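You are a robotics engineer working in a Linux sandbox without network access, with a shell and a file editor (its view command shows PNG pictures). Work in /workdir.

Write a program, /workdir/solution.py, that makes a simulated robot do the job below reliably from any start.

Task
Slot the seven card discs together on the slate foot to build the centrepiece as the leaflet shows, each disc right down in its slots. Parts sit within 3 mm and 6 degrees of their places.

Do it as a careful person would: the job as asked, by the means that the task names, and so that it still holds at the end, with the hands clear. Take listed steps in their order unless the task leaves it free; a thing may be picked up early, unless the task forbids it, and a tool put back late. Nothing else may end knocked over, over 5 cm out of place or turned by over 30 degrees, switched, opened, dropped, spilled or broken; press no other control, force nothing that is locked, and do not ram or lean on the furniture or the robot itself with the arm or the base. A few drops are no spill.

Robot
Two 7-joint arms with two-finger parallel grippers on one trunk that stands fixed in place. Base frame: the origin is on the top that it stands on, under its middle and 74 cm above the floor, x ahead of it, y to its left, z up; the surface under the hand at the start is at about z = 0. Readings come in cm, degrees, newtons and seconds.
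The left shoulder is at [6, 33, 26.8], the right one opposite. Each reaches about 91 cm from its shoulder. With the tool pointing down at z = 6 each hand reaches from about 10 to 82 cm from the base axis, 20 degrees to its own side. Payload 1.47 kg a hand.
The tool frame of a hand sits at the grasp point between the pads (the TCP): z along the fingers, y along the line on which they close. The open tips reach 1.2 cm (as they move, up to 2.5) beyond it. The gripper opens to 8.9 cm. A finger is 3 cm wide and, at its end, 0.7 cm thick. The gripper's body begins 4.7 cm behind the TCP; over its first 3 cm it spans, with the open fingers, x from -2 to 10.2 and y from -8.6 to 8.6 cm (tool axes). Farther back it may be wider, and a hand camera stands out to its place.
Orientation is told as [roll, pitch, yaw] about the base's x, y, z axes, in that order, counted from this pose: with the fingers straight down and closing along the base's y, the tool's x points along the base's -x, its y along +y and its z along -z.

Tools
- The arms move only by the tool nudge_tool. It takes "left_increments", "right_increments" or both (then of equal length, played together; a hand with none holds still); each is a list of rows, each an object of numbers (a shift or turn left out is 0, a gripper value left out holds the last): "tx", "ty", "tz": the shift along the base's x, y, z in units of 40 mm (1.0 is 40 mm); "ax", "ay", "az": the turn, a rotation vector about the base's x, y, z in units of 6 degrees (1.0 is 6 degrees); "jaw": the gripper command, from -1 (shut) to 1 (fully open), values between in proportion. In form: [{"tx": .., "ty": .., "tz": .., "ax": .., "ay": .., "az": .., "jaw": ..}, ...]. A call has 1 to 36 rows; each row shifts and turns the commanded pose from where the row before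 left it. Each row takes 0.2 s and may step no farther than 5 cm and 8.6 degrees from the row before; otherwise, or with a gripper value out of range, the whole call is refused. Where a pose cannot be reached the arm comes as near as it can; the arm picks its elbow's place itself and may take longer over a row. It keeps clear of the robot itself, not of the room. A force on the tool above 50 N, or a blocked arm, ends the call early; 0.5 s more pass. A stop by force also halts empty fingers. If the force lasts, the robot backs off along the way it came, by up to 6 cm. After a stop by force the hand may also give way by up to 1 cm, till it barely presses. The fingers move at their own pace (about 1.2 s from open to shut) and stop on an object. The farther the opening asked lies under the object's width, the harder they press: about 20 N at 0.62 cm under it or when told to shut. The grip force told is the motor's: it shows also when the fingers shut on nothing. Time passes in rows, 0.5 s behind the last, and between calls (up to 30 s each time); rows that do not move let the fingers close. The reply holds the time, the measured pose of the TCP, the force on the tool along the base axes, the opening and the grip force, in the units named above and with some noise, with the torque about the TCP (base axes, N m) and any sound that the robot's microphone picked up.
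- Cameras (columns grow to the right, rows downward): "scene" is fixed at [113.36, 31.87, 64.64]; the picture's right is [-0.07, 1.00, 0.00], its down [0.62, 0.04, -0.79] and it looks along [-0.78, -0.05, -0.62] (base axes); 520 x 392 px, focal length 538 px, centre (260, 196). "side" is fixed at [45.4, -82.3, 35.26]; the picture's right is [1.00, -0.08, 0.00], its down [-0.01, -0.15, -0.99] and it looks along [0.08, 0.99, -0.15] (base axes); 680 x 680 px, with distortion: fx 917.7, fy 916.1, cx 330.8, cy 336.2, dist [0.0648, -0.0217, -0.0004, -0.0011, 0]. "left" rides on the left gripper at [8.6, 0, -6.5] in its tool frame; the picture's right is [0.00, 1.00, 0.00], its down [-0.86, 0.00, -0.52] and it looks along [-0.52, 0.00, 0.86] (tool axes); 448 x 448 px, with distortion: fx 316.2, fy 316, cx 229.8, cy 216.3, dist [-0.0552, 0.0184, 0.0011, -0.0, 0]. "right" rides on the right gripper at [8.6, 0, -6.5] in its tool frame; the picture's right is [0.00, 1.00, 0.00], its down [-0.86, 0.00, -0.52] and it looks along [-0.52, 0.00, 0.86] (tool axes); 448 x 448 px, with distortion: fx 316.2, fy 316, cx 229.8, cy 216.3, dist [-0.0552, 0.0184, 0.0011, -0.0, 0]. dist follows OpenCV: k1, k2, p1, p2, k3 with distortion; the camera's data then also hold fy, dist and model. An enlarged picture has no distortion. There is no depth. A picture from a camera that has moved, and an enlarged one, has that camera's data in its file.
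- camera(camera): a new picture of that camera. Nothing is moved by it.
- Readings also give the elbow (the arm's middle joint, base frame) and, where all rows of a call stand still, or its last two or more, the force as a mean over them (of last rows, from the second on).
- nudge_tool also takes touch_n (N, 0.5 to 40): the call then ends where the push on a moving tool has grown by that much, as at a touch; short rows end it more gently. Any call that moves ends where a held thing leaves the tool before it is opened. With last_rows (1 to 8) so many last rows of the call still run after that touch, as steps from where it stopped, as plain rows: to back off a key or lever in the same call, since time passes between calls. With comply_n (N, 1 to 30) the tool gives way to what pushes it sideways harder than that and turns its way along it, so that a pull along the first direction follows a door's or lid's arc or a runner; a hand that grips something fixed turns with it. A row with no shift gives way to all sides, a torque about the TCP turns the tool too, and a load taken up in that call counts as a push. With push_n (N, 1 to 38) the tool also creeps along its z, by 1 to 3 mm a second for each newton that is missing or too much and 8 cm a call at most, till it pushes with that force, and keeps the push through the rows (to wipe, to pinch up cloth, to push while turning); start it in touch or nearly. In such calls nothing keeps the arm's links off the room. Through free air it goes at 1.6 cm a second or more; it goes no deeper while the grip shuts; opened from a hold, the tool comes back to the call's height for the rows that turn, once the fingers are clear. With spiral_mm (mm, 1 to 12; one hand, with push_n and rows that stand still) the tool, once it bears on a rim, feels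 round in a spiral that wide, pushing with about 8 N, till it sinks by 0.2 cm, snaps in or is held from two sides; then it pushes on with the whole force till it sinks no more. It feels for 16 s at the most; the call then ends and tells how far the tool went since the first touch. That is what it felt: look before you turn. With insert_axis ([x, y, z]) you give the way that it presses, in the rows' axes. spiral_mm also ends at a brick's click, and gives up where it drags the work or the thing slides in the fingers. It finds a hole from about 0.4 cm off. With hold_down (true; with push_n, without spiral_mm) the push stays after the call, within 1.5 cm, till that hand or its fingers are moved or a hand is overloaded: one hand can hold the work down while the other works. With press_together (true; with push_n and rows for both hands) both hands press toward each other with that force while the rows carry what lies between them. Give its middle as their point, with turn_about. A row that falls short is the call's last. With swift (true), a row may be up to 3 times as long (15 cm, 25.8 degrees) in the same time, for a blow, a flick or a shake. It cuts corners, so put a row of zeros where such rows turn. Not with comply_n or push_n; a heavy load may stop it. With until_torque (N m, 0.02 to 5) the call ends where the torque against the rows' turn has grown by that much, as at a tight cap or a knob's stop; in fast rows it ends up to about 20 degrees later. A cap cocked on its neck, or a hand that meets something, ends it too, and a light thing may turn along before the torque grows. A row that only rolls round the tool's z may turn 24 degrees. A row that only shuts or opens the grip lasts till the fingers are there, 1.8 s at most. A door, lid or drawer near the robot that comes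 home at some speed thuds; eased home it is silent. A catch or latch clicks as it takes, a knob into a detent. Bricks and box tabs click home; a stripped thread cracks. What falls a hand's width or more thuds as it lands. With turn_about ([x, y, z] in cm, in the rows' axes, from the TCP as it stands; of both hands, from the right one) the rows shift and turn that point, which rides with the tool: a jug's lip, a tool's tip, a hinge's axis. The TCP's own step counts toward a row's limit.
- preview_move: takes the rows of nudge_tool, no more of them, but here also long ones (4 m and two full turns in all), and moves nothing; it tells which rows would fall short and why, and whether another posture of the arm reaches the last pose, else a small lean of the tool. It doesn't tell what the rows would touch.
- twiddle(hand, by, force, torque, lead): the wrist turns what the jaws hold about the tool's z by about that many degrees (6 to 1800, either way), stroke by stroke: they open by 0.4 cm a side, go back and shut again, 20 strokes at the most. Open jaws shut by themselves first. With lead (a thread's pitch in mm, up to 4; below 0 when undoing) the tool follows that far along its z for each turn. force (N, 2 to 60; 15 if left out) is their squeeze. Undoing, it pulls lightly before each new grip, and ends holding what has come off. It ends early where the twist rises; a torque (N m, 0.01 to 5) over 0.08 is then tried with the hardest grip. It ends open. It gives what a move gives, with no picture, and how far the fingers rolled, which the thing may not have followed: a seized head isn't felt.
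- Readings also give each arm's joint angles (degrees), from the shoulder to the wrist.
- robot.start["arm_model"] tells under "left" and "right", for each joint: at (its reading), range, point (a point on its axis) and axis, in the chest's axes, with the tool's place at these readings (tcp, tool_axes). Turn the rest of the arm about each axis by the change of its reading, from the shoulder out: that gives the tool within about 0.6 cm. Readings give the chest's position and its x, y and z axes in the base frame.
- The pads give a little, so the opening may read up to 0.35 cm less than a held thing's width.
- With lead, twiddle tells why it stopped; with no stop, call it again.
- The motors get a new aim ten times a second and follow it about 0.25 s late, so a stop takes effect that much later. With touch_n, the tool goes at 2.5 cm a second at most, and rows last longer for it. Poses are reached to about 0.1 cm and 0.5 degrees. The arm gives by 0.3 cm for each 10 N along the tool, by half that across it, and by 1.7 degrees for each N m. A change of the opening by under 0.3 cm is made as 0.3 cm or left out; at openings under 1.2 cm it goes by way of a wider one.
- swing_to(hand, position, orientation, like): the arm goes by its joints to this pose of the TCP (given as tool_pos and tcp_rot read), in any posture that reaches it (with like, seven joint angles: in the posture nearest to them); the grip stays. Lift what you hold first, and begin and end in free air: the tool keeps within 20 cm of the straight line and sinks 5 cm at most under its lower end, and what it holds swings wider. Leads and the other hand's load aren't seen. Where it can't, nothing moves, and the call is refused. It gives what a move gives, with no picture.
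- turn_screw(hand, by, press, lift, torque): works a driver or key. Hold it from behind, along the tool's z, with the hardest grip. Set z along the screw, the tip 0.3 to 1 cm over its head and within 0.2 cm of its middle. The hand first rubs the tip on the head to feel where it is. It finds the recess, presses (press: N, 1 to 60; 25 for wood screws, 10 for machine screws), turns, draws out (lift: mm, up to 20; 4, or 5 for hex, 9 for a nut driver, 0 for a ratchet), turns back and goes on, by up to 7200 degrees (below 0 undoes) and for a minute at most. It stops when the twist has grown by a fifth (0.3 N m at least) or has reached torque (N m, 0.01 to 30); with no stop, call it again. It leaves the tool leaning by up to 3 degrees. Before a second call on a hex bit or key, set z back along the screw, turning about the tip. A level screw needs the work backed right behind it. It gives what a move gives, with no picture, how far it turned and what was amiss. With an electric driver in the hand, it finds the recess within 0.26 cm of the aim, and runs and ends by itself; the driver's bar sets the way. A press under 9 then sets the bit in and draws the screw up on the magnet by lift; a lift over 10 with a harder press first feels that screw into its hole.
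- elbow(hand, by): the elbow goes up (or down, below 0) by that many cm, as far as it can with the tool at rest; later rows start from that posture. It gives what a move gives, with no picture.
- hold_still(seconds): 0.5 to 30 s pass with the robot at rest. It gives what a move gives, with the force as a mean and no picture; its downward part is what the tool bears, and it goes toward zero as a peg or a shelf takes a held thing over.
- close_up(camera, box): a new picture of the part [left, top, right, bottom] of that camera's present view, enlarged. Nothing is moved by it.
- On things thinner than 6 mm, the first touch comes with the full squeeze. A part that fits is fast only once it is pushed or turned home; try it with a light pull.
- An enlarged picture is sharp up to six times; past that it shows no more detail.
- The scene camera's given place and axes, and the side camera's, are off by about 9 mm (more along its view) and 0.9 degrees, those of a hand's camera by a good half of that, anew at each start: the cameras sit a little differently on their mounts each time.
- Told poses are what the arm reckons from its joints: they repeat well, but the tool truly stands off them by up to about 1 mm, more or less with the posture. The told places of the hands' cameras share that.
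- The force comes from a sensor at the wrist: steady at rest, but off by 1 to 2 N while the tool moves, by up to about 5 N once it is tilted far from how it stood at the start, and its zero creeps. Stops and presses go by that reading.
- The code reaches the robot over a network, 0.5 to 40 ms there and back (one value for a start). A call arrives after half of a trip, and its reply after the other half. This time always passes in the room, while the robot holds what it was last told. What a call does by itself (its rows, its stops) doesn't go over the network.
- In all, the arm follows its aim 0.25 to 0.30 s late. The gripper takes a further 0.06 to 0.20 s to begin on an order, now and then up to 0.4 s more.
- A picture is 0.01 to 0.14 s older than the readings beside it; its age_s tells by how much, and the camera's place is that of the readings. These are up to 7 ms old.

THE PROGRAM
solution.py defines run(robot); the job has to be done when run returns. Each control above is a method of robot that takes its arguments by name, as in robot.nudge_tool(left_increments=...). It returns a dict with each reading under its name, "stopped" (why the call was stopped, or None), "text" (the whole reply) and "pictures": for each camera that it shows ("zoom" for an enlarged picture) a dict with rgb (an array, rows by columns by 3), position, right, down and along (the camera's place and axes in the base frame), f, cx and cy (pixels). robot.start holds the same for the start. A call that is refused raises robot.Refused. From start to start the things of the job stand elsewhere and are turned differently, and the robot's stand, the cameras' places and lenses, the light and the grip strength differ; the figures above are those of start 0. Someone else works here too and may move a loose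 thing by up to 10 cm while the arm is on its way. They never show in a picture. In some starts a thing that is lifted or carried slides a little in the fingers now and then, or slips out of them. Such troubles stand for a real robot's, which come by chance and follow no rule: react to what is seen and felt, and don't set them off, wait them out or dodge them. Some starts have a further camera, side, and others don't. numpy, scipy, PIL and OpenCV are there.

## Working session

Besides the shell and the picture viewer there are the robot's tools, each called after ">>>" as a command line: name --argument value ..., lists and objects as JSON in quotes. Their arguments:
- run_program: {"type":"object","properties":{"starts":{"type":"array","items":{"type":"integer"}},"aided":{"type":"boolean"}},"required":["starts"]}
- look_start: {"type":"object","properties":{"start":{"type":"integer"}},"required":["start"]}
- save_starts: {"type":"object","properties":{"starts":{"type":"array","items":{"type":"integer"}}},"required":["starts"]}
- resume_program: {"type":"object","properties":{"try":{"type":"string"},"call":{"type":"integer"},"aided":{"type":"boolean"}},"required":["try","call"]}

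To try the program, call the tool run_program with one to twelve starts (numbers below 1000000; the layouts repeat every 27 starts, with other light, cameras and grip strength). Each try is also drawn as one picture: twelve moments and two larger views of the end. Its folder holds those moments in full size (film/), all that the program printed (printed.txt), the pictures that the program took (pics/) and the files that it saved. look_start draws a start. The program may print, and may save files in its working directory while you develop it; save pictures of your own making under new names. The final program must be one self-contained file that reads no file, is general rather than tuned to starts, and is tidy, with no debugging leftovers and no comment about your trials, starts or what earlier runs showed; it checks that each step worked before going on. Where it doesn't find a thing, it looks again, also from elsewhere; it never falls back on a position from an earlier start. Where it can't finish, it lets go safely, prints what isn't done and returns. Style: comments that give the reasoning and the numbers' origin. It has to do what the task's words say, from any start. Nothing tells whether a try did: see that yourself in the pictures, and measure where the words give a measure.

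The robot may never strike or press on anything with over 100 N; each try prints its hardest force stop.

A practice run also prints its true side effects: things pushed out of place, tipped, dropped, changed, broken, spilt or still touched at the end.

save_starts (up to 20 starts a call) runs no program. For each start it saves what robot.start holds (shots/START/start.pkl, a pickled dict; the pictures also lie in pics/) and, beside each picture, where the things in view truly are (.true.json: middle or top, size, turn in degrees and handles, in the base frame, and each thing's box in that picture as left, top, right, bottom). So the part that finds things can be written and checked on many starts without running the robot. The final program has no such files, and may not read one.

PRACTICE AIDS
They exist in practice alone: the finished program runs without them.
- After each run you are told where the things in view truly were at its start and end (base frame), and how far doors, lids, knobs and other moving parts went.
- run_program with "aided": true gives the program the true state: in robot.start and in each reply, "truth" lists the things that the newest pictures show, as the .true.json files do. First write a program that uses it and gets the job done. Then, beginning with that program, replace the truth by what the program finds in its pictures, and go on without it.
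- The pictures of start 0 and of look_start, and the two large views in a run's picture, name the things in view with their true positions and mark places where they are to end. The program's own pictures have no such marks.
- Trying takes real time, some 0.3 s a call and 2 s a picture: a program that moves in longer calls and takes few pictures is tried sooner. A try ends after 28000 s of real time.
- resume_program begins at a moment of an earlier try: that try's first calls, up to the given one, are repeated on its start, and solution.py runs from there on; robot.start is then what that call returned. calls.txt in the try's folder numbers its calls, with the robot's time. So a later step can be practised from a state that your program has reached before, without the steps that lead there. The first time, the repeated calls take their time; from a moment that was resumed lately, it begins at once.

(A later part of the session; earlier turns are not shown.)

```bash
cd /workdir; sed -n 1,400p src/j_job.py
```

```text
# ---------------------------------------------------------------- the job

HOVER = 3.0                     # a disc waits this far above its seat; its rim meets those below at 2.1 to 2.4
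HOME = 0.5                      # from here down it is past the necks of its own slots, at 0.74, the last that can hold it up
MOUTHS = (0, 0, -2.7)           # midway between the mouths of a disc's lower slots
# Views for measuring a hand's camera: turn, height, shift aside.  Turning about the tool's axis
# shows where the camera is; shifting shows how it is turned.
ROUND = ((-80, 12, 0), (-40, 22, 8), (0, 11, 0), (40, 22, -8), (80, 12, 0))
LOOKOUT = 38.0                  # TCP height for overviews: above the leaflet with room to spare
STALLS = 4                      # after so many failures with one hold, the disc is set down and taken anew
SETBACKS = 60                   # so many steps may fail before the job is given up


class Job:
    def __init__(self, robot):
        self.tower, self.racks, self.leaflet = Tower(), [Rack(4), Rack(3)], Leaflet()
        self.body = Body(robot, [self.tower, self.leaflet, *self.racks])
        self.lost = list(self.body.things)      # things to look for before any other move
        self.glances = []           # whole pictures taken since anything was last missed
        self.looks = {}             # for each disc in a rack, how badly it fits each kind of card
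        self.trying = None          # (hand, pose) of the stroke that the present step has chosen
        self.tare = 0.0             # what the wrist bore just before the present disc was taken
        self.straightened = []      # the disc, for each time that one was stood upright in its slots
        self.stalls = 0             # steps that have failed with the present disc in the fingers

    # Finding the foot, the racks and the leaflet

    def free_places(self, thing, last):
        """Where a thing may stand: near where it last did, or else anywhere in the arms' reach."""
        step = 10 if thing is self.leaflet else 15
        if last is not None:
            # Things get moved by up to 10 cm; the rest is for the cameras' errors.
            places = places_in(last[:2, 3] - 18, last[:2, 3] + 18, 1.5, angles(last)[0] + np.arange(-60, 61, step))
        elif thing is self.leaflet:
            places = places_in((-40, -80), (90, 80), 2.0, np.arange(0, 360, step))
        else:
            places = places_in((-30, -80), (86, 80), 1.5, np.arange(0, 180, step))
        return places[distance(np.insert(places[:, :2], 2, 1, axis=1), self.sure_solids()) > 2.5]

    def sure_solids(self):
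        return [solid for thing in self.body.known() if thing not in self.lost for solid in thing.solids()]

    def free_hands(self):
        """The hands whose cameras no disc covers."""
        load = self.body.load
        return [hand for hand in HANDS if not (load and load.by_rim and load.hand == hand)]

    def overlook(self, thing, T, earlier):
        """Take a hand's camera to where it sees a place well, a rack's discs by their faces, but not as earlier views did."""
        choices = []
        for hand, more, back in itertools.product(self.free_hands(), range(0, 360, 30), (4, 12, 22)):
            penalty, height = abs(back - 12) / 2, LOOKOUT
            if thing is self.leaflet:
                penalty, height, back = abs(wrap(more - 90)) / 10, LOOKOUT + 7, back + 10
            elif thing in self.racks:
                penalty += (0, 2, 12, 30)[abs(int(wrap(more - 90, 180))) // 30]
            tool = viewpoint((*T[:2, 3], 0), angles(T)[0] + more, height, back)
            eye = carry(tool, self.body.mounts[hand][:3, 3])
            penalty += sum(max(20 - math.dist(eye, view.camera[:3, 3]), 0) for view in earlier)
            choices.append((penalty + self.reluctance(hand), hand, tool))
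        return self.body.visit(choices)

    def reluctance(self, hand):
        """A hand whose camera has been measured sees more truly than the other."""
        return 12 * (hand not in self.body.camera_errors)

    def confirm(self, thing, hand, T):
        """Whether the thing's edges are there, in an enlarged picture; if so it is placed by them."""
        view = self.body.look(hand, corners(grown(thing.solids(T), 2.5)), still=True)
        # The colours tell little of how the round foot is turned.
        fits = []
        for more in sorted(range(-80, 81, 20), key=abs) if thing is self.tower else (0,):
            fits.append(locate(thing, T @ pose(yaw=more), [view], (2, 2, 1, 12), self.body.strays()))
            if fits[-1][1].support() > 0.8:
                break
        found, fit = max(fits, key=lambda entry: entry[1].support())
        print("   parts", [round(fit.support(part=i), 2) for i in range(len(thing.parts))])  #D
        # Each disc has to be there, or the long rack could pass for the short one.
        whole = thing is self.tower or all(fit.support(part=i) > 0.45 for i in range(1, len(thing.parts)))
        # Two small fins could fit other edges by chance; the many edges of a row or a pile of discs cannot.
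        if not whole or fit.support() < (0.7 if thing is self.tower and len(thing.parts) == len(PAIR) else 0.5):
            return False
        if distance(np.array([where[:3, 3] for where, _ in thing.solids(found)]), self.sure_solids()).min() < 1:
            return False
        thing.T = found
        for disc in thing.discs() if thing in self.racks else ():
            self.note_card(view, thing, disc)
        thing.T = pose(z=-found[2, 3]) @ found
        return True

    def find(self, thing):
        """Look where the pictures so far suggest; a look in vain counts against that place next time."""
        body, refuted, earlier = self.body, [], []
        for attempt in range(10):
            places = self.free_places(thing, thing.T if attempt < 3 else None)
            middle = np.mean([known.T[:2, 3] for known in body.known()] or [(30, 0)], 0)
            (score, T), (second, _) = likeliest(thing, self.glances, places, 2, middle, refuted)
            print("find", thing.name, attempt, round(score, 2), round(second, 2), T[:2, 3], round(angles(T)[0]))  #D
            if thing is self.leaflet and score > 0.4 and second < 0.7 * score:
                thing.T = T
                return True
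            try:
                hand = self.overlook(thing, T, earlier)
            except NoWay:
                refuted.append(T)
                continue
            earlier.append(body.look(hand))
            self.glances.append(Glance(earlier[-1]))
            if thing is not self.leaflet:
                near = places[np.hypot(*(places[:, :2] - T[:2, 3]).T) < 20]
                (score, seen), = likeliest(thing, self.glances[-1:], near, refuted=refuted)
                print("   seen", round(score, 2), seen[:2, 3], round(angles(seen)[0]))  #D
                if score > 0.15 and self.confirm(thing, hand, seen):
                    return True
                refuted += [T, seen] if math.dist(T[:2, 3], seen[:2, 3]) > 2 else [T]
        return False

    def survey(self):
        """Find the things that stand on the table, with the hands above all of them."""
        body = self.body
        standing = [thing for thing in self.lost if not isinstance(thing, Stray)]
        for hand in HANDS:
            # Straight up first: a hand may be beside the leaflet.
            if body.tool(hand)[2, 3] < LOOKOUT - 1:
                body.lift(hand, LOOKOUT - body.tool(hand)[2, 3], touch_n=15)
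            if body.opening(hand) > RIM_GAP:
                body.jaws(hand, GAP)
        body.floor = LEAFLET_TOP
        self.glances = [Glance(body.look(camera, still=True)) for camera in ("scene", *self.free_hands())]
        for thing in standing:
            if not self.find(thing):
                if thing is not self.leaflet:
                    raise Trouble(f"the {thing.name} was not found")
                print("The leaflet was not seen anywhere near the work.")
            self.lost.remove(thing)
        body.floor = 0.0
        self.sort_cards()

    # Telling the discs apart

    def note_card(self, view, rack, disc):
        """Add what a picture shows of a disc's colour and slots."""
        seen = misfits(view, rack.T @ disc.place, rack.plates(disc))
        self.looks[disc] = self.looks.get(disc, []) + [seen] * bool(seen)

    def sort_cards(self):
        """Share out, as they fit best, the colours that the leaflet lists and that are still in the racks."""
        racked, wanted = [disc for rack in self.racks for disc in rack.discs()], list(LEVELS)
        taken = [disc for thing in self.body.things if thing not in self.racks for disc in thing.discs()]
        for disc in taken + ([self.body.load.disc] if self.body.load else []):
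            wanted.remove(disc.colour)
        costs = [[sum(seen[colour] for seen in self.looks[disc]) for colour in wanted] for disc in racked]
        for i, k in zip(*linear_sum_assignment(np.reshape(costs, (len(racked), len(wanted))))):
            racked[i].colour, racked[i].plate = wanted[k], DISC[wanted[k]]

    # Finding a disc that has got loose

    def regard(self, T, hands, points, earlier=(), without=None, near=None):
        """A hand's picture of the face of the disc at T, enlarged to the points, from another side than the earlier ones."""
        body, choices = self.body, []
        others = [(plate, inv(where)) for plate, where in body.plates(without) if math.dist(where[:2, 3], T[:2, 3]) < 30]
        outline, normal = carry(T, ring(RADIUS - 0.3, 12)), T[:3, 1]
        bearing = math.degrees(math.atan2(normal[1], normal[0]))
        # Over a disc that the other hand is at, there is only room farther off and aslant.
        stances = list(itertools.product([5], (16, 28, 40), (0, 25, 45)) if body.exits else
                       itertools.product((0, 5, 10), (0, 7, 14), [0]))
        for hand in hands:
            arm = body.spheres(other(hand))[:-1 if body.exits else 0]
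            for more, (back, up, slant) in itertools.product(range(0, 360, 30), stances):
                tool = viewpoint(T[:3, 3], bearing + more, max(14, 18 - T[2, 3]) + up, back, slant=slant)
                eye = carry(tool, body.mounts[hand][:3, 3])
                hiders = others + [(plate, inv(where)) for plate, where in fingers(tool, body.opening(hand))]
                hidden = np.any([plate.hides(carry(to, eye), carry(to, outline)) for plate, to in hiders], 0)
                sight = np.linspace(outline, eye, 20)
                hidden |= np.any(np.linalg.norm(sight[..., None, :] - arm[:, :3], axis=3) < arm[:, 3], (0, 2))
                ray = unit(eye - T[:3, 3])
                alike = sum(max(ray @ unit(view.camera[:3, 3] - T[:3, 3]) - 0.8, 0) for view in earlier)
                edge_on = max((0.7 if body.exits else 0.5) - abs(ray @ normal), 0)
                penalty = up / 2 + 30 * hidden.mean() + 80 * edge_on + 120 * alike
                choices.append((penalty + 2 * self.reluctance(hand), hand, tool))
        hand = body.visit(choices, near)
        return hand, body.look(hand, points)

    def seek(self, stray):
        """Look for a loose disc where it was lost, then farther and farther round that place."""
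        body, (disc,) = self.body, stray.parts
        stray.T, traces, refuted = None, [], []
        things, solids = body.known(), body.solids() + body.bases
        spots = [(0, 0)] * 2 + [xy for radius in (18, 38) for xy in ring(radius, radius // 4)[:, ::2]]
        for spot in spots:
            if np.any(spot) and outside(stray.near[:2] + spot, ConvexHull(body.table)) > 5:
                continue
            try:
                hand = self.overlook(stray, pose(*stray.near[:2] + spot), [trace.view for trace in traces])
            except NoWay:
                continue
            traces.append(Trace(body.look(hand), disc.colour, things, body.table))
            score, T = likeliest_disc(traces, solids, stray.near, refuted)
            print("seek", spot, round(score, 2), T[:3, 3], T[:3, 1])  #D
            debug_trace(traces[-1], T)  #D
            hands, views, tried = HANDS, [], []
            # Two closer pictures from different sides fix its pose; more are taken if its edges do not fit yet.
            while score > 0.06 and len(tried) < 4:
                tried.append(T)
                try:
                    hand, view = self.regard(T, hands, around(T, 4.5), views)
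                except NoWay:
                    break
                hands, traces = [hand], traces + [Trace(view, disc.colour, things, body.table)]
                score, T = likeliest_disc(traces[-len(tried) - 1:], solids, stray.near, refuted)
                views = [view for view in views + [view] if view.inside(view.project(around(T, 0))).mean() > 0.6][-3:]
                print("   closer", round(score, 2), T[:3, 3], T[:3, 1])  #D
                debug_trace(traces[-1], T)  #D
                if len(views) > 1:
                    found, fit = loose_fit(disc.plate, T, views, body.plates())
                    debug("stray", fit, found, (found[:3, 1], round(fit.slot_support(), 2)))  #D
                    # Seen edge-on, a disc would fit any two straight lines.
                    faced = max(abs(facing(view, found)) for view in views) > 0.25
                    if faced and fit.support() > 0.62 and fit.least_support() > 0.45 and fit.slot_support() > 0.55:
                        stray.T, stray.near = found, found[:3, 3]
                        return self.account_for(stray)
            refuted += tried
        raise Trouble(f"the {stray.name} was not found")

    def account_for(self, stray):
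        """A disc that has come to rest in a seat where it belongs is left there."""
        (disc,), tower = stray.parts, self.tower
        self.lost.remove(stray)
        for seat in tower.free_seats() if disc.colour == LEVELS[len(tower.discs())] else ():
            if seated(disc, inv(tower.T @ seat) @ stray.T):
                self.body.things.remove(stray)
                return tower.put_on(disc, seat)

    # Measuring a hand's camera

    def calibrate(self, hand):
        """Measure how a hand's camera really sits, from views of the tower or, if that is out of reach, of a rack."""
        body = self.body
        if hand in body.camera_errors:
            return
        planner, views = body.planner(hand, alone=True), []

        def stance(thing, yaw, height, aside, back=0):
            return viewpoint((*thing.T[:2, 3], thing.top()), yaw, height, back, aside)

        def effort(thing, ahead):
            costs = [planner.posture(stance(thing, ahead + more, height, aside))[0] for more, height, aside in ROUND]
            return np.minimum(costs, 100).sum() + (0 if thing is self.tower else 150 - 10 * len(thing.discs()))

        rounds = [(effort(self.tower, ahead), self.tower, ahead) for ahead in range(0, 360, 20)]
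        if min(entry[0] for entry in rounds) > 110:
            rounds += [(effort(rack, ahead), rack, ahead) for rack in self.racks for ahead in range(0, 360, 20)]
        _, thing, ahead = min(rounds, key=lambda entry: entry[0])
        for more, height, aside in ROUND:
            body.visit([(abs(turned) / 4 + abs(up) + abs(shift) + 2 * back, hand,
                         stance(thing, ahead + more + turned, height + up, aside + shift, back))
                        for turned, up, shift, back in itertools.product((0, -25, 25), (0, 8, -6), (0, -6, 6), (0, 8, 16))])
            view = body.look(hand, corners(grown(thing.outline(), 2)))
            # The camera may sit 1.5 off along its view, and half as much across it.
            T, fit = locate(thing, thing.T, [view], (2, 2, 1.8, 5))
            if fit.support() < thing.least_support:
                body.failed.append((hand, body.tool(hand)))
                raise Missing(thing)
            screens = [(part.plate, T @ part.place) for part in thing.screens if part.colour]
            fit = Fit([view], lambda x: thing.laid_out(T @ twist(x)), (0.3, 0.3, 0.5, 2, 2, 2), screens).refine()
            views.append((view.camera, T @ twist(fit.x)))
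        level, middle = pose(*thing.T[:2, 3], 0, angles(thing.T)[0]), pose(z=thing.top() - 2)

        def misses(x):
            """x: the thing's pose as this arm reckons it, and the camera's error."""
            found = [inv(level @ middle @ twist(x[:6])) @ camera @ twist(x[6:]) @ inv(camera) @ seen @ middle
                     for camera, seen in views]
            # A degree counts as a mm.  Upright views cannot tell the camera's height from the table's, which is 0.
            return np.r_[np.ravel([[*D[:3, 3], *(rotvec(D) / 10)] for D in found]), x[2], x[3:5] / 50, x[6:] / 100]

        solution = least_squares(misses, np.zeros(12))
        print("calibration", hand, solution.x, np.abs(solution.fun).max().round(3))  #D
        if np.abs(solution.fun).max() > 0.15:
            raise Missing(thing)
        body.camera_errors[hand] = twist(solution.x[6:])
        thing.T = level @ pose(*solution.x[:2], 0, solution.x[5])

    # Picking a disc up

    def choose(self, discs, routes):
        """The handiest of the (thing, disc, pose), and the hold to take it in: (thing, hold, stroke), or None."""
        body, options = self.body, []
        for thing, disc, T in discs:
            for (penalty, place), hand in itertools.product(list(grips(T, body.hindrances(disc))), HANDS):
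                hold = Hold(hand, disc, place)
                options.append((penalty + self.reluctance(hand) + routes.cost(hold), thing, hold, T))
        best, choice = np.inf, None
        for cost, thing, hold, T in sorted(options, key=lambda option: option[0]):
            if cost >= best:
                break
            stroke = routes.planners[hold.hand].stroke(T @ inv(hold.place), hold.opening, body.hindrances(hold.disc), STANDOFF)
            if cost + stroke.cost < best:
                best, choice = cost + stroke.cost, (thing, hold, stroke)
        if choice: print("choose", round(best, 1), choice[0].name, choice[1].hand, "rim" * choice[1].by_rim, "tilt", round(tilt(choice[2].work)), "route", round(routes.cost(choice[1]), 1))  #D
        return choice

    def measure(self, thing, disc, views, spread):
        """Fit a disc that is about to be taken to the pictures, and note where it is; tells whether it is there."""
        T, fit = free_fit(disc.plate, thing.T @ disc.place, views, spread, self.body.plates(disc), search=True)
        debug("measure", fit, T, (fit.x, round(fit.slot_support(), 2)))  #D
        # A loose disc may also have been spun since it was last seen.
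        there = fit.least_support() > 0.55 and (thing in self.racks or fit.slot_support() > 0.45)
        if there:
            disc.place = inv(thing.T) @ levelled(T)
        return there

    def take(self, thing, hold, stroke, then=()):
        """Close the fingers on a disc; tells whether it has, as a close look may show it to be of another colour."""
        body, hand, disc, colour = self.body, hold.hand, hold.disc, hold.disc.colour
        self.trying = hand, stroke.work
        self.calibrate(hand)
        # Seen by its face, a disc shows where it is in its plane and how it is spun.
        T = thing.T @ disc.place
        views = [self.regard(T, [hand], around(T, 3), without=disc, near=stroke.at_far)[1]]
        trouble = Astray(disc, T[:3, 3], "is not where it was")
        if thing in self.racks:
            found, fit = locate(thing, thing.T, views, (1.5, 1.5, 0.2, 4))
            if fit.support() > thing.least_support:
                thing.T = found
            else:
                trouble = Missing(thing)
        if not self.measure(thing, disc, views, (0.4, 0.4, 0.3, 3, 4, 3)):
            raise trouble
        if thing in self.racks:
            self.note_card(views[0], thing, disc)
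            self.sort_cards()
            if disc.colour != colour:
                return False
        T, middle, planned = thing.T @ disc.place, hold.place[:3, 3], stroke.cost
        stroke = body.planner(hand, alone=True).stroke(T @ inv(hold.place), hold.opening, body.hindrances(disc), STANDOFF)
        # A few millimetres can rule the planned posture out and leave only a contorted one; another hold is better then.
        if stroke.cost > planned + 30:
            raise NoWay(f"the {hand} hand cannot take the {colour} disc as planned")
        body.jaws(hand, hold.opening)
        body.begin(hand, stroke, then)
        # From just before it, it shows where the fingers have to go, and that it is still there.
        body.reach(hand, stroke.near, middle)
        views.append(body.look(hand, around(T, 1.0)))
        if not self.measure(thing, disc, views, (0.15, 0.15, 0.1, 1, 2, 1)):
            raise Trouble(f"the {colour} disc has moved")
        T = thing.T @ disc.place
        body.reach(hand, T @ inv(hold.place), middle)
        if hold.by_rim:
            body.move(hand, body.tool(hand) @ pose(z=DEPTH - tip_reach(hold.width) + middle[2]), step=0.2, touch_n=3)
        self.tare = body.weight(hand)
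        body.pinch(hold)
        thing.remove(disc)
        if isinstance(thing, Stray):
            body.things.remove(thing)
        body.load = Hold(hand, disc, inv(body.tool(hand)) @ T).squared()
        return True

    def fetch(self):
        """Pick up a disc of the colour that is next; a loose one goes first, as it may be in the others' way."""
        body, colour = self.body, LEVELS[len(self.tower.discs())]
        discs = [(thing, disc, levelled(thing.T @ disc.place)) for thing in body.known() if thing is not self.tower
                 for disc in thing.discs() if disc.colour == colour]
        loose, routes = [entry for entry in discs if isinstance(entry[0], Stray)], Routes(body, self.tower)
        choice = self.choose(loose, routes)
        if not choice and any(self.prop_up(*entry, routes) or self.shift(*entry[1:], routes) for entry in loose):
            return
        choice = choice or self.choose([entry for entry in discs if entry[0] in self.racks], routes)
        if not choice:
            raise Missing((loose or discs)[0][0], f"offers no hold for the next step ({colour})")
        thing, hold, stroke = choice
        # The other hand's camera too is measured before the disc is in the air, if that hand may do the seating.
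        taker = other(hold.hand)
        if routes.passes_on(hold) and min(routes.direct(taker, hold.disc, spin) for spin in range(150, 211, 15)) < np.inf:
            self.calibrate(taker)
        seating = routes.seating(hold)[1]
        if self.take(thing, hold, stroke, [seating.at_far, seating.at_work] if seating else []):
            if isinstance(thing, Stray):
                self.ease_out()
            self.lift_off()

    def ease_out(self):
        """A disc that has fallen into a groove aslant can jam and take the rack along; upright it has play."""
        body, load = self.body, self.body.load
        tool = body.tool(load.hand)
        T = tool @ load.place
        lean = math.degrees(math.asin(T[2, 1]))
        # A frame at the middle of the groove's depth, with y across it.
        groove = pose(*T[:3, 3], angles(T)[0], lean=lean) @ pose(z=(RACK_TOP - RACK_DISC_Z - RADIUS) / 2)
        if abs(lean) > 15 or distance(groove[:3, 3], body.solids()) > -0.2:
            return
        for more in (0, -2, 2):
            righted = groove @ pose(lean=more - lean) @ inv(groove) @ tool
            body.move(load.hand, righted, touch_n=5)
            body.lift(load.hand, 2, touch_n=15)
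            # A disc weighs under 0.1 N; even one end of the short rack weighs 0.6.
            borne = body.weight(load.hand) - self.tare
            print("   eased out", round(lean, 1), more, round(borne, 2))  #D
            if borne < 0.45:
```

```bash
cd /workdir; sed -n 400,800p src/j_job.py
```

```text
            if borne < 0.45:
                return
            body.move(load.hand, righted, touch_n=5)
        body.let_go()
        raise Astray(load.disc, T[:3, 3], "is jammed in a groove")

    def lift_off(self):
        """Raise the disc that has just been taken; one that lies partly under something is first drawn out."""
        body, load = self.body, self.body.load
        tool, solids, spheres = body.tool(load.hand), body.solids(), with_disc(load)

        def merit(shift):
            path = [pose(*shift[:2], rise) @ tool for rise in np.arange(0.6, 16, 0.4)] + [pose(*shift[:2] / 2, 0.4) @ tool]
            return min(room(path, spheres, solids), 0) - np.linalg.norm(shift) / 100

        shifts = [np.zeros(2)] + [length * xy for length in (1.5, 3) for xy in ring(1, 12)[:, ::2] if load.by_rim]
        shift = pose(*max(shifts, key=merit))
        body.move(load.hand, pose(z=0.4 if shift[:2, 3].any() else 2) @ shift @ tool, touch_n=15)
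        body.withdraw()

    def prop_up(self, stray, disc, T, routes):
        """Lean a disc that lies flat on the table on the edge of a rack or of the foot; tells whether there was a way.

        On the table the very ends of the fingers only just get hold of its rim, so it is kept low;
        once it leans they can reach well past the rim.
        """
        if T[2, 3] > 0.5:
            return False
        body, place = self.body, pose(z=tip_reach(2 * RADIUS) - THICK / 2, lean=90)
        solids, spheres = body.hindrances(disc), with_disc(Hold(None, disc, place))
        best, choice, sequels = np.inf, None, {}
        ledges = [ledge for thing in body.known() for ledge in thing.ledges()]
        for penalty, path in sorted(proppings(T, ledges), key=lambda option: option[0]):
            if penalty >= best:
                break
            # The poses at the two ends rule most ways out, and are quickly checked.
            if room(path[::len(path) - 1], spheres, solids) < -0.15 or room(glide(*path)[2:], spheres, solids) < 0.1:
                continue
            # A ledge is of use only if the disc can be taken from it.
            spot = tuple(path[-1][:2, 3].round(1))
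            if spot not in sequels:
                sequel = self.choose([(stray, disc, pose(z=-0.3) @ path[-1] @ place)], routes)
                sequels[spot] = sequel[2].cost if sequel else np.inf
            for hand, planner in routes.planners.items() if sequels[spot] < np.inf else ():
                stroke = planner.stroke(path[0], RIM_GAP, solids, STANDOFF)
                if stroke.cost == np.inf:
                    continue
                more, there = planner.posture(path[-1], stroke.at_work, at_work=True)
                cost = penalty + stroke.cost + more + sequels[spot] + self.reluctance(hand)
                if cost < best:
                    best, choice = cost, (hand, stroke, path, there)
        if choice is None:
            return False
        hand, stroke, path, there = choice
        print("prop", round(best, 1), hand, path[0][:3, 3], path[-1][:3, 3], len(path))  #D
        self.take(stray, Hold(hand, disc, inv(path[0]) @ T), stroke, [there])
        body.lift(hand, 0.6)        # half of this only takes the tips' pressure off the table
        for tool in path[1:]:
            body.move(hand, tool)
        T = pose(z=-0.3) @ body.tool(hand) @ body.let_go().place
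        body.things.append(Stray(disc, T[:3, 3], T))
        return True

    def shift(self, disc, T, routes):
        """Move a disc that no hold gets at towards free table, with shut fingertips; tells whether there was a way."""
        body, best, choice = self.body, np.inf, None
        solids, shut, table = body.hindrances(disc), hand_balls(0), ConvexHull(body.table)

        def cramp(spot):
            """A disc is best left with room for the open fingers and the palm, and far from the table's edge."""
            low, high = distance(np.array([(*spot, 1), (*spot, 7)]), solids)
            return 10 * max(6 - low, 0) + 5 * max(10 - high, 0) + 20 * max(outside(spot, table) + 10, 0)

        ways = shiftings(T, body.solids(disc) + body.bases, cramp)
        for penalty, presses, start, way in sorted(ways, key=lambda option: option[0]):
            if penalty >= best:
                break
            end = pose(*way) @ start
            # Pressing fingers may follow the disc right down to the table, and the rest of the hand with them.
            low = pose(z=-presses * (1 + min(T[2, 3], FOOT_TOP)))
            if (room([start, end], shut, solids) < 0.15 or room(glide(start, end), shut, solids) < 0.15
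                    or room(glide(low @ start, low @ end), shut[shut[:, 3] > 1.5], body.hindrances()) < 0.15):
                continue
            for hand, planner in routes.planners.items():
                stroke = planner.stroke(start, 0, body.hindrances(), STANDOFF)
                leaving = planner.stroke(end, 0, solids, STANDOFF) if penalty + stroke.cost < best else Stroke()
                cost = penalty + stroke.cost + leaving.cost
                if cost < best and np.abs(leaving.at_work - stroke.at_work).max() < 45:
                    best, choice = cost, (hand, stroke, presses, way, leaving.at_work)
        if choice is None:
            return False
        hand, stroke, presses, way, there = choice
        print("shift", round(best, 1), hand, "press" * presses, stroke.work[:3, 3], "tilt", round(tilt(stroke.work)), way)  #D
        body.failed.append((hand, stroke.work))     # should the disc stay where it is, another way is tried next
        body.jaws(hand, 0)
        body.begin(hand, stroke, [there])
        blocked = body.move(hand, stroke.near, touch_n=3) or body.move(hand, stroke.work, touch_n=3)
        if not presses and not blocked:
            body.move(hand, pose(*way) @ body.tool(hand), touch_n=3)
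        elif presses and body.lift(hand, -2.5, step=0.2, touch_n=3):
            body.move(hand, pose(*way) @ body.tool(hand), step=0.3, push_n=4, insert_axis=[0, 0, -1])
        body.move(hand, body.tool(hand) @ pose(z=-STANDOFF))
        body.withdraw()
        body.jaws(hand, GAP)
        raise Astray(disc, T[:3, 3] + 0.7 * way, "had to be shifted")

    # Bringing it to its seat

    def deliver(self):
        """Seat the disc that is being carried, or pass it to the other hand if that gets it there more surely."""
        body, routes = self.body, Routes(self.body, self.tower)
        if body.load.by_rim:
            self.look_at_load()
        cost, stroke, seat, same = routes.seating(body.load)
        if cost < HANDOVER or cost < routes.indirect(body.load):
            body.load.place = body.load.place @ same
            self.trying = body.load.hand, stroke.work
            self.calibrate(body.load.hand)
            self.insert(seat, stroke)
        else:
            self.hand_over(*routes.meeting(body.load))

    def look_at_load(self, also=np.zeros((0, 3))):
        """Measure how the disc sits in the fingers; returns the picture, which takes in some other points too."""
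        body, load = self.body, self.body.load
        tool = body.tool(load.hand)
        # Of a disc held by its faces the camera sees the rim on its own side.
        strip = carry(tool, load.place[:3, 3] + [(1.6, 0, -3.2), (RADIUS, 0, 1.5)])
        view = body.look(load.hand, np.vstack([around(tool @ load.place, 0.7) if load.by_rim else strip, also]))
        if load.hand in body.camera_errors:
            body.load = in_fingers(view, load, body.tool(load.hand))
        return view

    def views_across(self, cameras=(), also=np.zeros((0, 3)), near=None):
        """Pictures of the face of a disc that is held by its faces: by the other hand, then by these fixed cameras."""
        body, load = self.body, self.body.load
        T = body.tool(load.hand) @ load.place
        points = np.vstack([around(T, 2), around(pose(z=-2) @ T, 2), also])
        with contextlib.suppress(NoWay):
            yield self.regard(T, [other(load.hand)], points, near=near)[1]
        for camera in cameras:
            if abs(facing(body.lenses[camera], T)) > 0.35:
                yield body.look(camera, around(pose(z=-2) @ T, 5.5))

    def look_across(self, seat, cameras=()):
        """Measure, over its seat, where the disc has slid to in the fingers; tells whether it could be made out."""
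        body, tower = self.body, self.tower
        bearers = np.vstack([around(tower.T @ part.place, 1) for part in tower.bearers(seat)])
        for view in self.views_across(cameras, bearers):
            # With the tower in the same picture, the camera's errors drop out.
            tool = body.tool(body.load.hand)
            hiders = fingers(tool, THICK) + [(body.load.disc.plate, tool @ body.load.place)]
            found, fit = locate(tower, tower.T, [view], (2.5, 2.5, 2.5, 2), hiders)
            view.camera = tower.T @ inv(found) @ view.camera
            seen = in_plane(view, body.load, tool, body.plates()) if fit.support() > tower.least_support else None
            if seen:
                body.load = seen
                return True
        return False

    def hand_over(self, hold, postures):
        body, giver, taker = self.body, self.body.load.hand, hold.hand
        (there, back), (_, ready) = postures
        body.jaws(taker, GAP + 0.6)
        body.go(giver, there, [back])
        body.exits[giver] = body.tool(giver)
        # It is the same place on the disc that is taken, however the disc has slid meanwhile.
        if not body.load.by_rim and taker in body.camera_errors:
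            for view in self.views_across(near=ready):
                body.load = in_plane(view, body.load, body.tool(giver), []) or body.load
        body.swing(taker, ready)
        body.exits[taker] = body.tool(taker)
        if body.load.by_rim:
            self.look_at_load()
        T = body.tool(giver) @ body.load.place
        if apart(T @ inv(hold.place), body.tool(taker)) > 25:
            raise Trouble(f"the {hold.disc.colour} disc has turned in the fingers")
        body.move(taker, T @ inv(hold.place) @ pose(z=-STANDOFF - 1), touch_n=8)
        body.reach(taker, T @ inv(hold.place), hold.place[:3, 3])
        body.pinch(hold)
        body.exits = {giver: body.tool(giver) @ pose(z=-12)}
        opening, body.load = body.load.opening + 1, Hold(taker, hold.disc, inv(body.tool(taker)) @ T).squared()
        body.jaws(giver, opening)
        body.withdraw()
        body.jaws(giver, GAP)

    def aim(self, seat, spread):
        """Measure the tower and the held disc against each other, along and across its plane; returns where the seat is."""
        body, tower = self.body, self.tower
        tops = np.vstack([around(tower.T @ part.place, 0.3) for part in tower.bearers(seat)])
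        view = self.look_at_load(tops[tops[:, 2] > tops[:, 2].mean() - 1])
        held = [(body.load.disc.plate, body.tool(body.load.hand) @ body.load.place)]
        found, fit = locate(tower, tower.T, [view], (spread, spread, 0.05, 3 * spread), held + body.strays())
        if fit.support() < tower.least_support:
            raise Missing(tower)
        tower.T = found
        self.look_across(seat)
        print("   aimed", body.load.place[:3, 3], round(body.load.spin(), 1))  #D
        return tower.T @ seat

    def miss(self, berth):
        """How far the mouths of the carried disc's slots are from where they belong, in the berth's frame."""
        load = self.body.load
        return carry(inv(berth) @ self.body.tool(load.hand) @ load.place, MOUTHS) - MOUTHS

    def lower(self, berth, touch):
        """Line the disc up over a berth and go down until it touches; tells whether that was at the height of the berth."""
        body, hand = self.body, self.body.load.hand
        goal = berth @ inv(body.load.place)
        body.settle(hand, pose(z=body.tool(hand)[2, 3] - goal[2, 3]) @ goal, carry(body.load.place, MOUTHS))
        # The arm gives by about 0.15 before the touch is felt, so it is sent well past that.
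        touched = body.move(hand, pose(z=-0.45) @ goal, touch_n=touch)
        print("   lowered", bool(touched), (body.tool(hand) - goal)[:3, 3], body.readings[hand + "_ft_force"])  #D
        if not touched and self.miss(berth)[2] > HOME:
            raise NoWay(f"the {hand} arm falls short of the seat")
        return -0.3 < self.miss(berth)[2] < HOME

    def insert(self, seat, stroke):
        body, hand = self.body, self.body.load.hand
        fixed = [camera for camera in body.lenses if camera not in HANDS]
        body.begin(hand, stroke)
        berth = self.aim(seat, 1.5)
        # The flares forgive 0.15 either way; later tries are a little firmer, and that much to each side.
        for aside, touch in ((0, 4), (0, 6), (0.15, 6), (-0.15, 6)):
            if body.move(hand, pose(z=HOVER) @ berth @ inv(body.load.place), touch_n=4):
                body.lift(hand, 1.0)        # it has slid down in the fingers
            berth = self.aim(seat, 0.25)
            home = self.lower(berth @ pose(aside), touch)
            # If the hand stops at another height, the disc is beside its slots or else has just slid in the fingers.
            if home or (self.look_across(seat, fixed) and np.abs(self.miss(berth)).max() < HOME):
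                self.tower.put_on(body.let_go().disc, seat)
                self.stalls = 0
                return
            print("   across", round(self.miss(berth)[2], 2))  #D
            body.lift(hand, HOVER - self.miss(berth)[2])
        raise Trouble(f"the {body.load.disc.colour} disc does not go into its slots")

    def set_down(self):
        """Put the disc that is being carried on a free spot of the table, between the tower and the robot."""
        body, load = self.body, self.body.load
        planner, solids = body.planner(load.hand, alone=True), body.hindrances()
        lowest = max(carry(load.place, ring(RADIUS, 36))[:, 2].max(), tip_reach(load.width))
        anchors = [thing.T[:2, 3] for thing in (self.tower, *self.racks)] + [arm.shoulder[:2] for arm in body.arms.values()]
        spots = np.insert(RANDOM.dirichlet(np.ones(len(anchors)), 300) @ anchors, 2, 0, axis=1)
        merits = np.minimum(distance(spots, solids), 12) - np.linalg.norm(spots - self.tower.T[:3, 3], axis=1) / 10
        strokes = [planner.stroke(viewpoint(spot, yaw, lowest + 0.5), load.opening, solids)
                   for spot in spots[np.argsort(-merits)[:60:6]] for yaw in range(0, 360, 60)]
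        stroke = min(strokes, key=lambda stroke: stroke.cost)
        body.begin(load.hand, stroke)
        body.move(load.hand, pose(z=-1.5) @ stroke.work, touch_n=3)
        body.let_go()
        body.withdraw()
        raise Astray(load.disc, stroke.work[:3, 3], "was set down")

    def straighten(self, disc):
        """Stand a disc upright in its slots, between fingers that do not quite grip it; tells whether there was a way."""
        body, tower, options = self.body, self.tower, []
        hands = [other(body.load.hand)] if body.load else HANDS
        for hand, spin, flip in itertools.product(hands, range(-30, 31, 15), (0, 180)):
            grasp = disc.place @ pose(yaw=flip, spin=spin) @ pose(z=REACH) @ DOWN
            stroke = body.planner(hand, alone=True).stroke(tower.T @ grasp, GAP, body.hindrances(disc))
            options.append((stroke.cost + abs(spin) / 3 + self.reluctance(hand), hand, grasp, stroke))
        cost, hand, grasp, stroke = min(options, key=lambda option: option[0])
        if cost == np.inf:
            return False
        print("straighten", hand, round(cost, 1))  #D
        self.straightened.append(disc)
        self.calibrate(hand)
        body.jaws(hand, GAP)
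        body.begin(hand, stroke)
        view = body.look(hand, corners(grown(tower.outline(), 1)))
        found, fit = locate(tower, tower.T, [view], (0.6, 0.6, 0.05, 2), body.strays())
        if fit.support() < tower.least_support:
            raise Missing(tower)
        tower.T = found
        body.reach(hand, tower.T @ grasp, (0, 0, 0))
        # With 1 mm to spare on each side it leans by a degree at most, and from there it settles upright.
        body.jaws(hand, THICK + 0.2)
        body.jaws(hand, GAP)
        return True

    def check(self, disc):
        """See that a disc is right down in its slots; a second picture, from another side, has to bear out a doubt."""
        body, tower, views, trouble = self.body, self.tower, [], Missing(self.tower)
        for _ in range(2):
            seat = tower.T @ disc.place
            views.append(self.regard(seat, HANDS, around(seat, 3), views, disc)[1])
            found, fit = locate(tower, tower.T, views[-1:], (0.6, 0.6, 0.05, 2), body.strays())
            if fit.support() < tower.least_support:
                continue
            tower.T, seat = found, found @ disc.place
            T, fit = free_fit(disc.plate, seat, views[-1:], (0.15, 0.05, 0.5, 1, 2, 1), body.plates(disc), search=True)
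            print("CHECK", disc.colour, (inv(seat) @ T)[:3, 3], rotvec(inv(seat) @ T), round(fit.support(), 2), round(fit.slot_support(), 2))  #D
            if fit.support() > 0.65 and seated(disc, inv(seat) @ T):
                # The play in the slots lets it lean by nearly 4 degrees, which the next level's flares would not forgive.
                leans = abs(angles(inv(seat) @ T)[2]) > 2 and self.straightened.count(disc) < 3
                if not (leans and self.straighten(disc)):
                    tower.remove(disc)
                    tower.parts.append(disc)
                return
            trouble = Astray(disc, seat[:3, 3], "is not right down in its slots")
        raise trouble

    # The whole job

    def step(self):
        """Do the next thing; returns False when nothing is left to do."""
        self.trying, load = None, self.body.load
        self.body.withdraw()
        if any(not isinstance(thing, Stray) for thing in self.lost):
            self.survey()
        elif load and (self.lost or self.stalls >= STALLS):
            self.stalls = 0
            self.set_down()
        elif self.lost:
            self.seek(self.lost[0])
        elif self.tower.unchecked() and not (load and load.by_rim):
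            self.check(self.tower.unchecked()[0])
        elif load:
            self.deliver()
        elif self.tower.free_seats():
            print("=====", LEVELS[len(self.tower.discs())], self.body.readings["time"])  #D
            self.fetch()
        else:
            return False
        return True

    def take_in(self, trouble):
        """Bring what is known of the things into line with a step that failed."""
        body = self.body
        # Only the leaflet stands tall enough to be in a swing's way, if it has been moved.
        thing = self.leaflet if isinstance(trouble, Bump) else trouble.thing if isinstance(trouble, Missing) else None
        if thing and thing not in self.lost:
            self.lost.append(thing)
        self.stalls = self.stalls + 1 if body.load else 0
        self.tower.unsettle()
        if self.trying and not isinstance(trouble, (Bump, Missing, Astray)):
            body.failed.append(self.trying)
        if isinstance(trouble, Astray):
            for thing in body.things:
                thing.remove(trouble.disc)
            body.things = [thing for thing in body.things if thing.parts] + [Stray(trouble.disc, trouble.near)]
            self.lost.append(body.things[-1])

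    def build(self):
        for _ in range(SETBACKS):
            try:
                while self.step():
                    pass
                print("DONE", self.body.readings["time"])  #D
                return print("All seven discs are down in their slots.")
            except Exception as trouble:        # a refused call or a fit that breaks down is a failed step like any other
                print("Setback:", trouble)
                self.take_in(trouble)
        self.give_up()

    def give_up(self):
        """Put down whatever is in the fingers, and say what is left to do."""
        for _ in range(3):          # each try draws new spots to put it on
            with contextlib.suppress(Trouble, self.body.robot.Refused):
                self.body.withdraw()
                if self.body.load:
                    self.set_down()
        left = LEVELS[len(self.tower.discs()) - len(self.tower.unchecked()):]
        print("Not done: these discs were not seen to be down in their slots:", ", ".join(left))


def run(robot):
    Job(robot).build()
```

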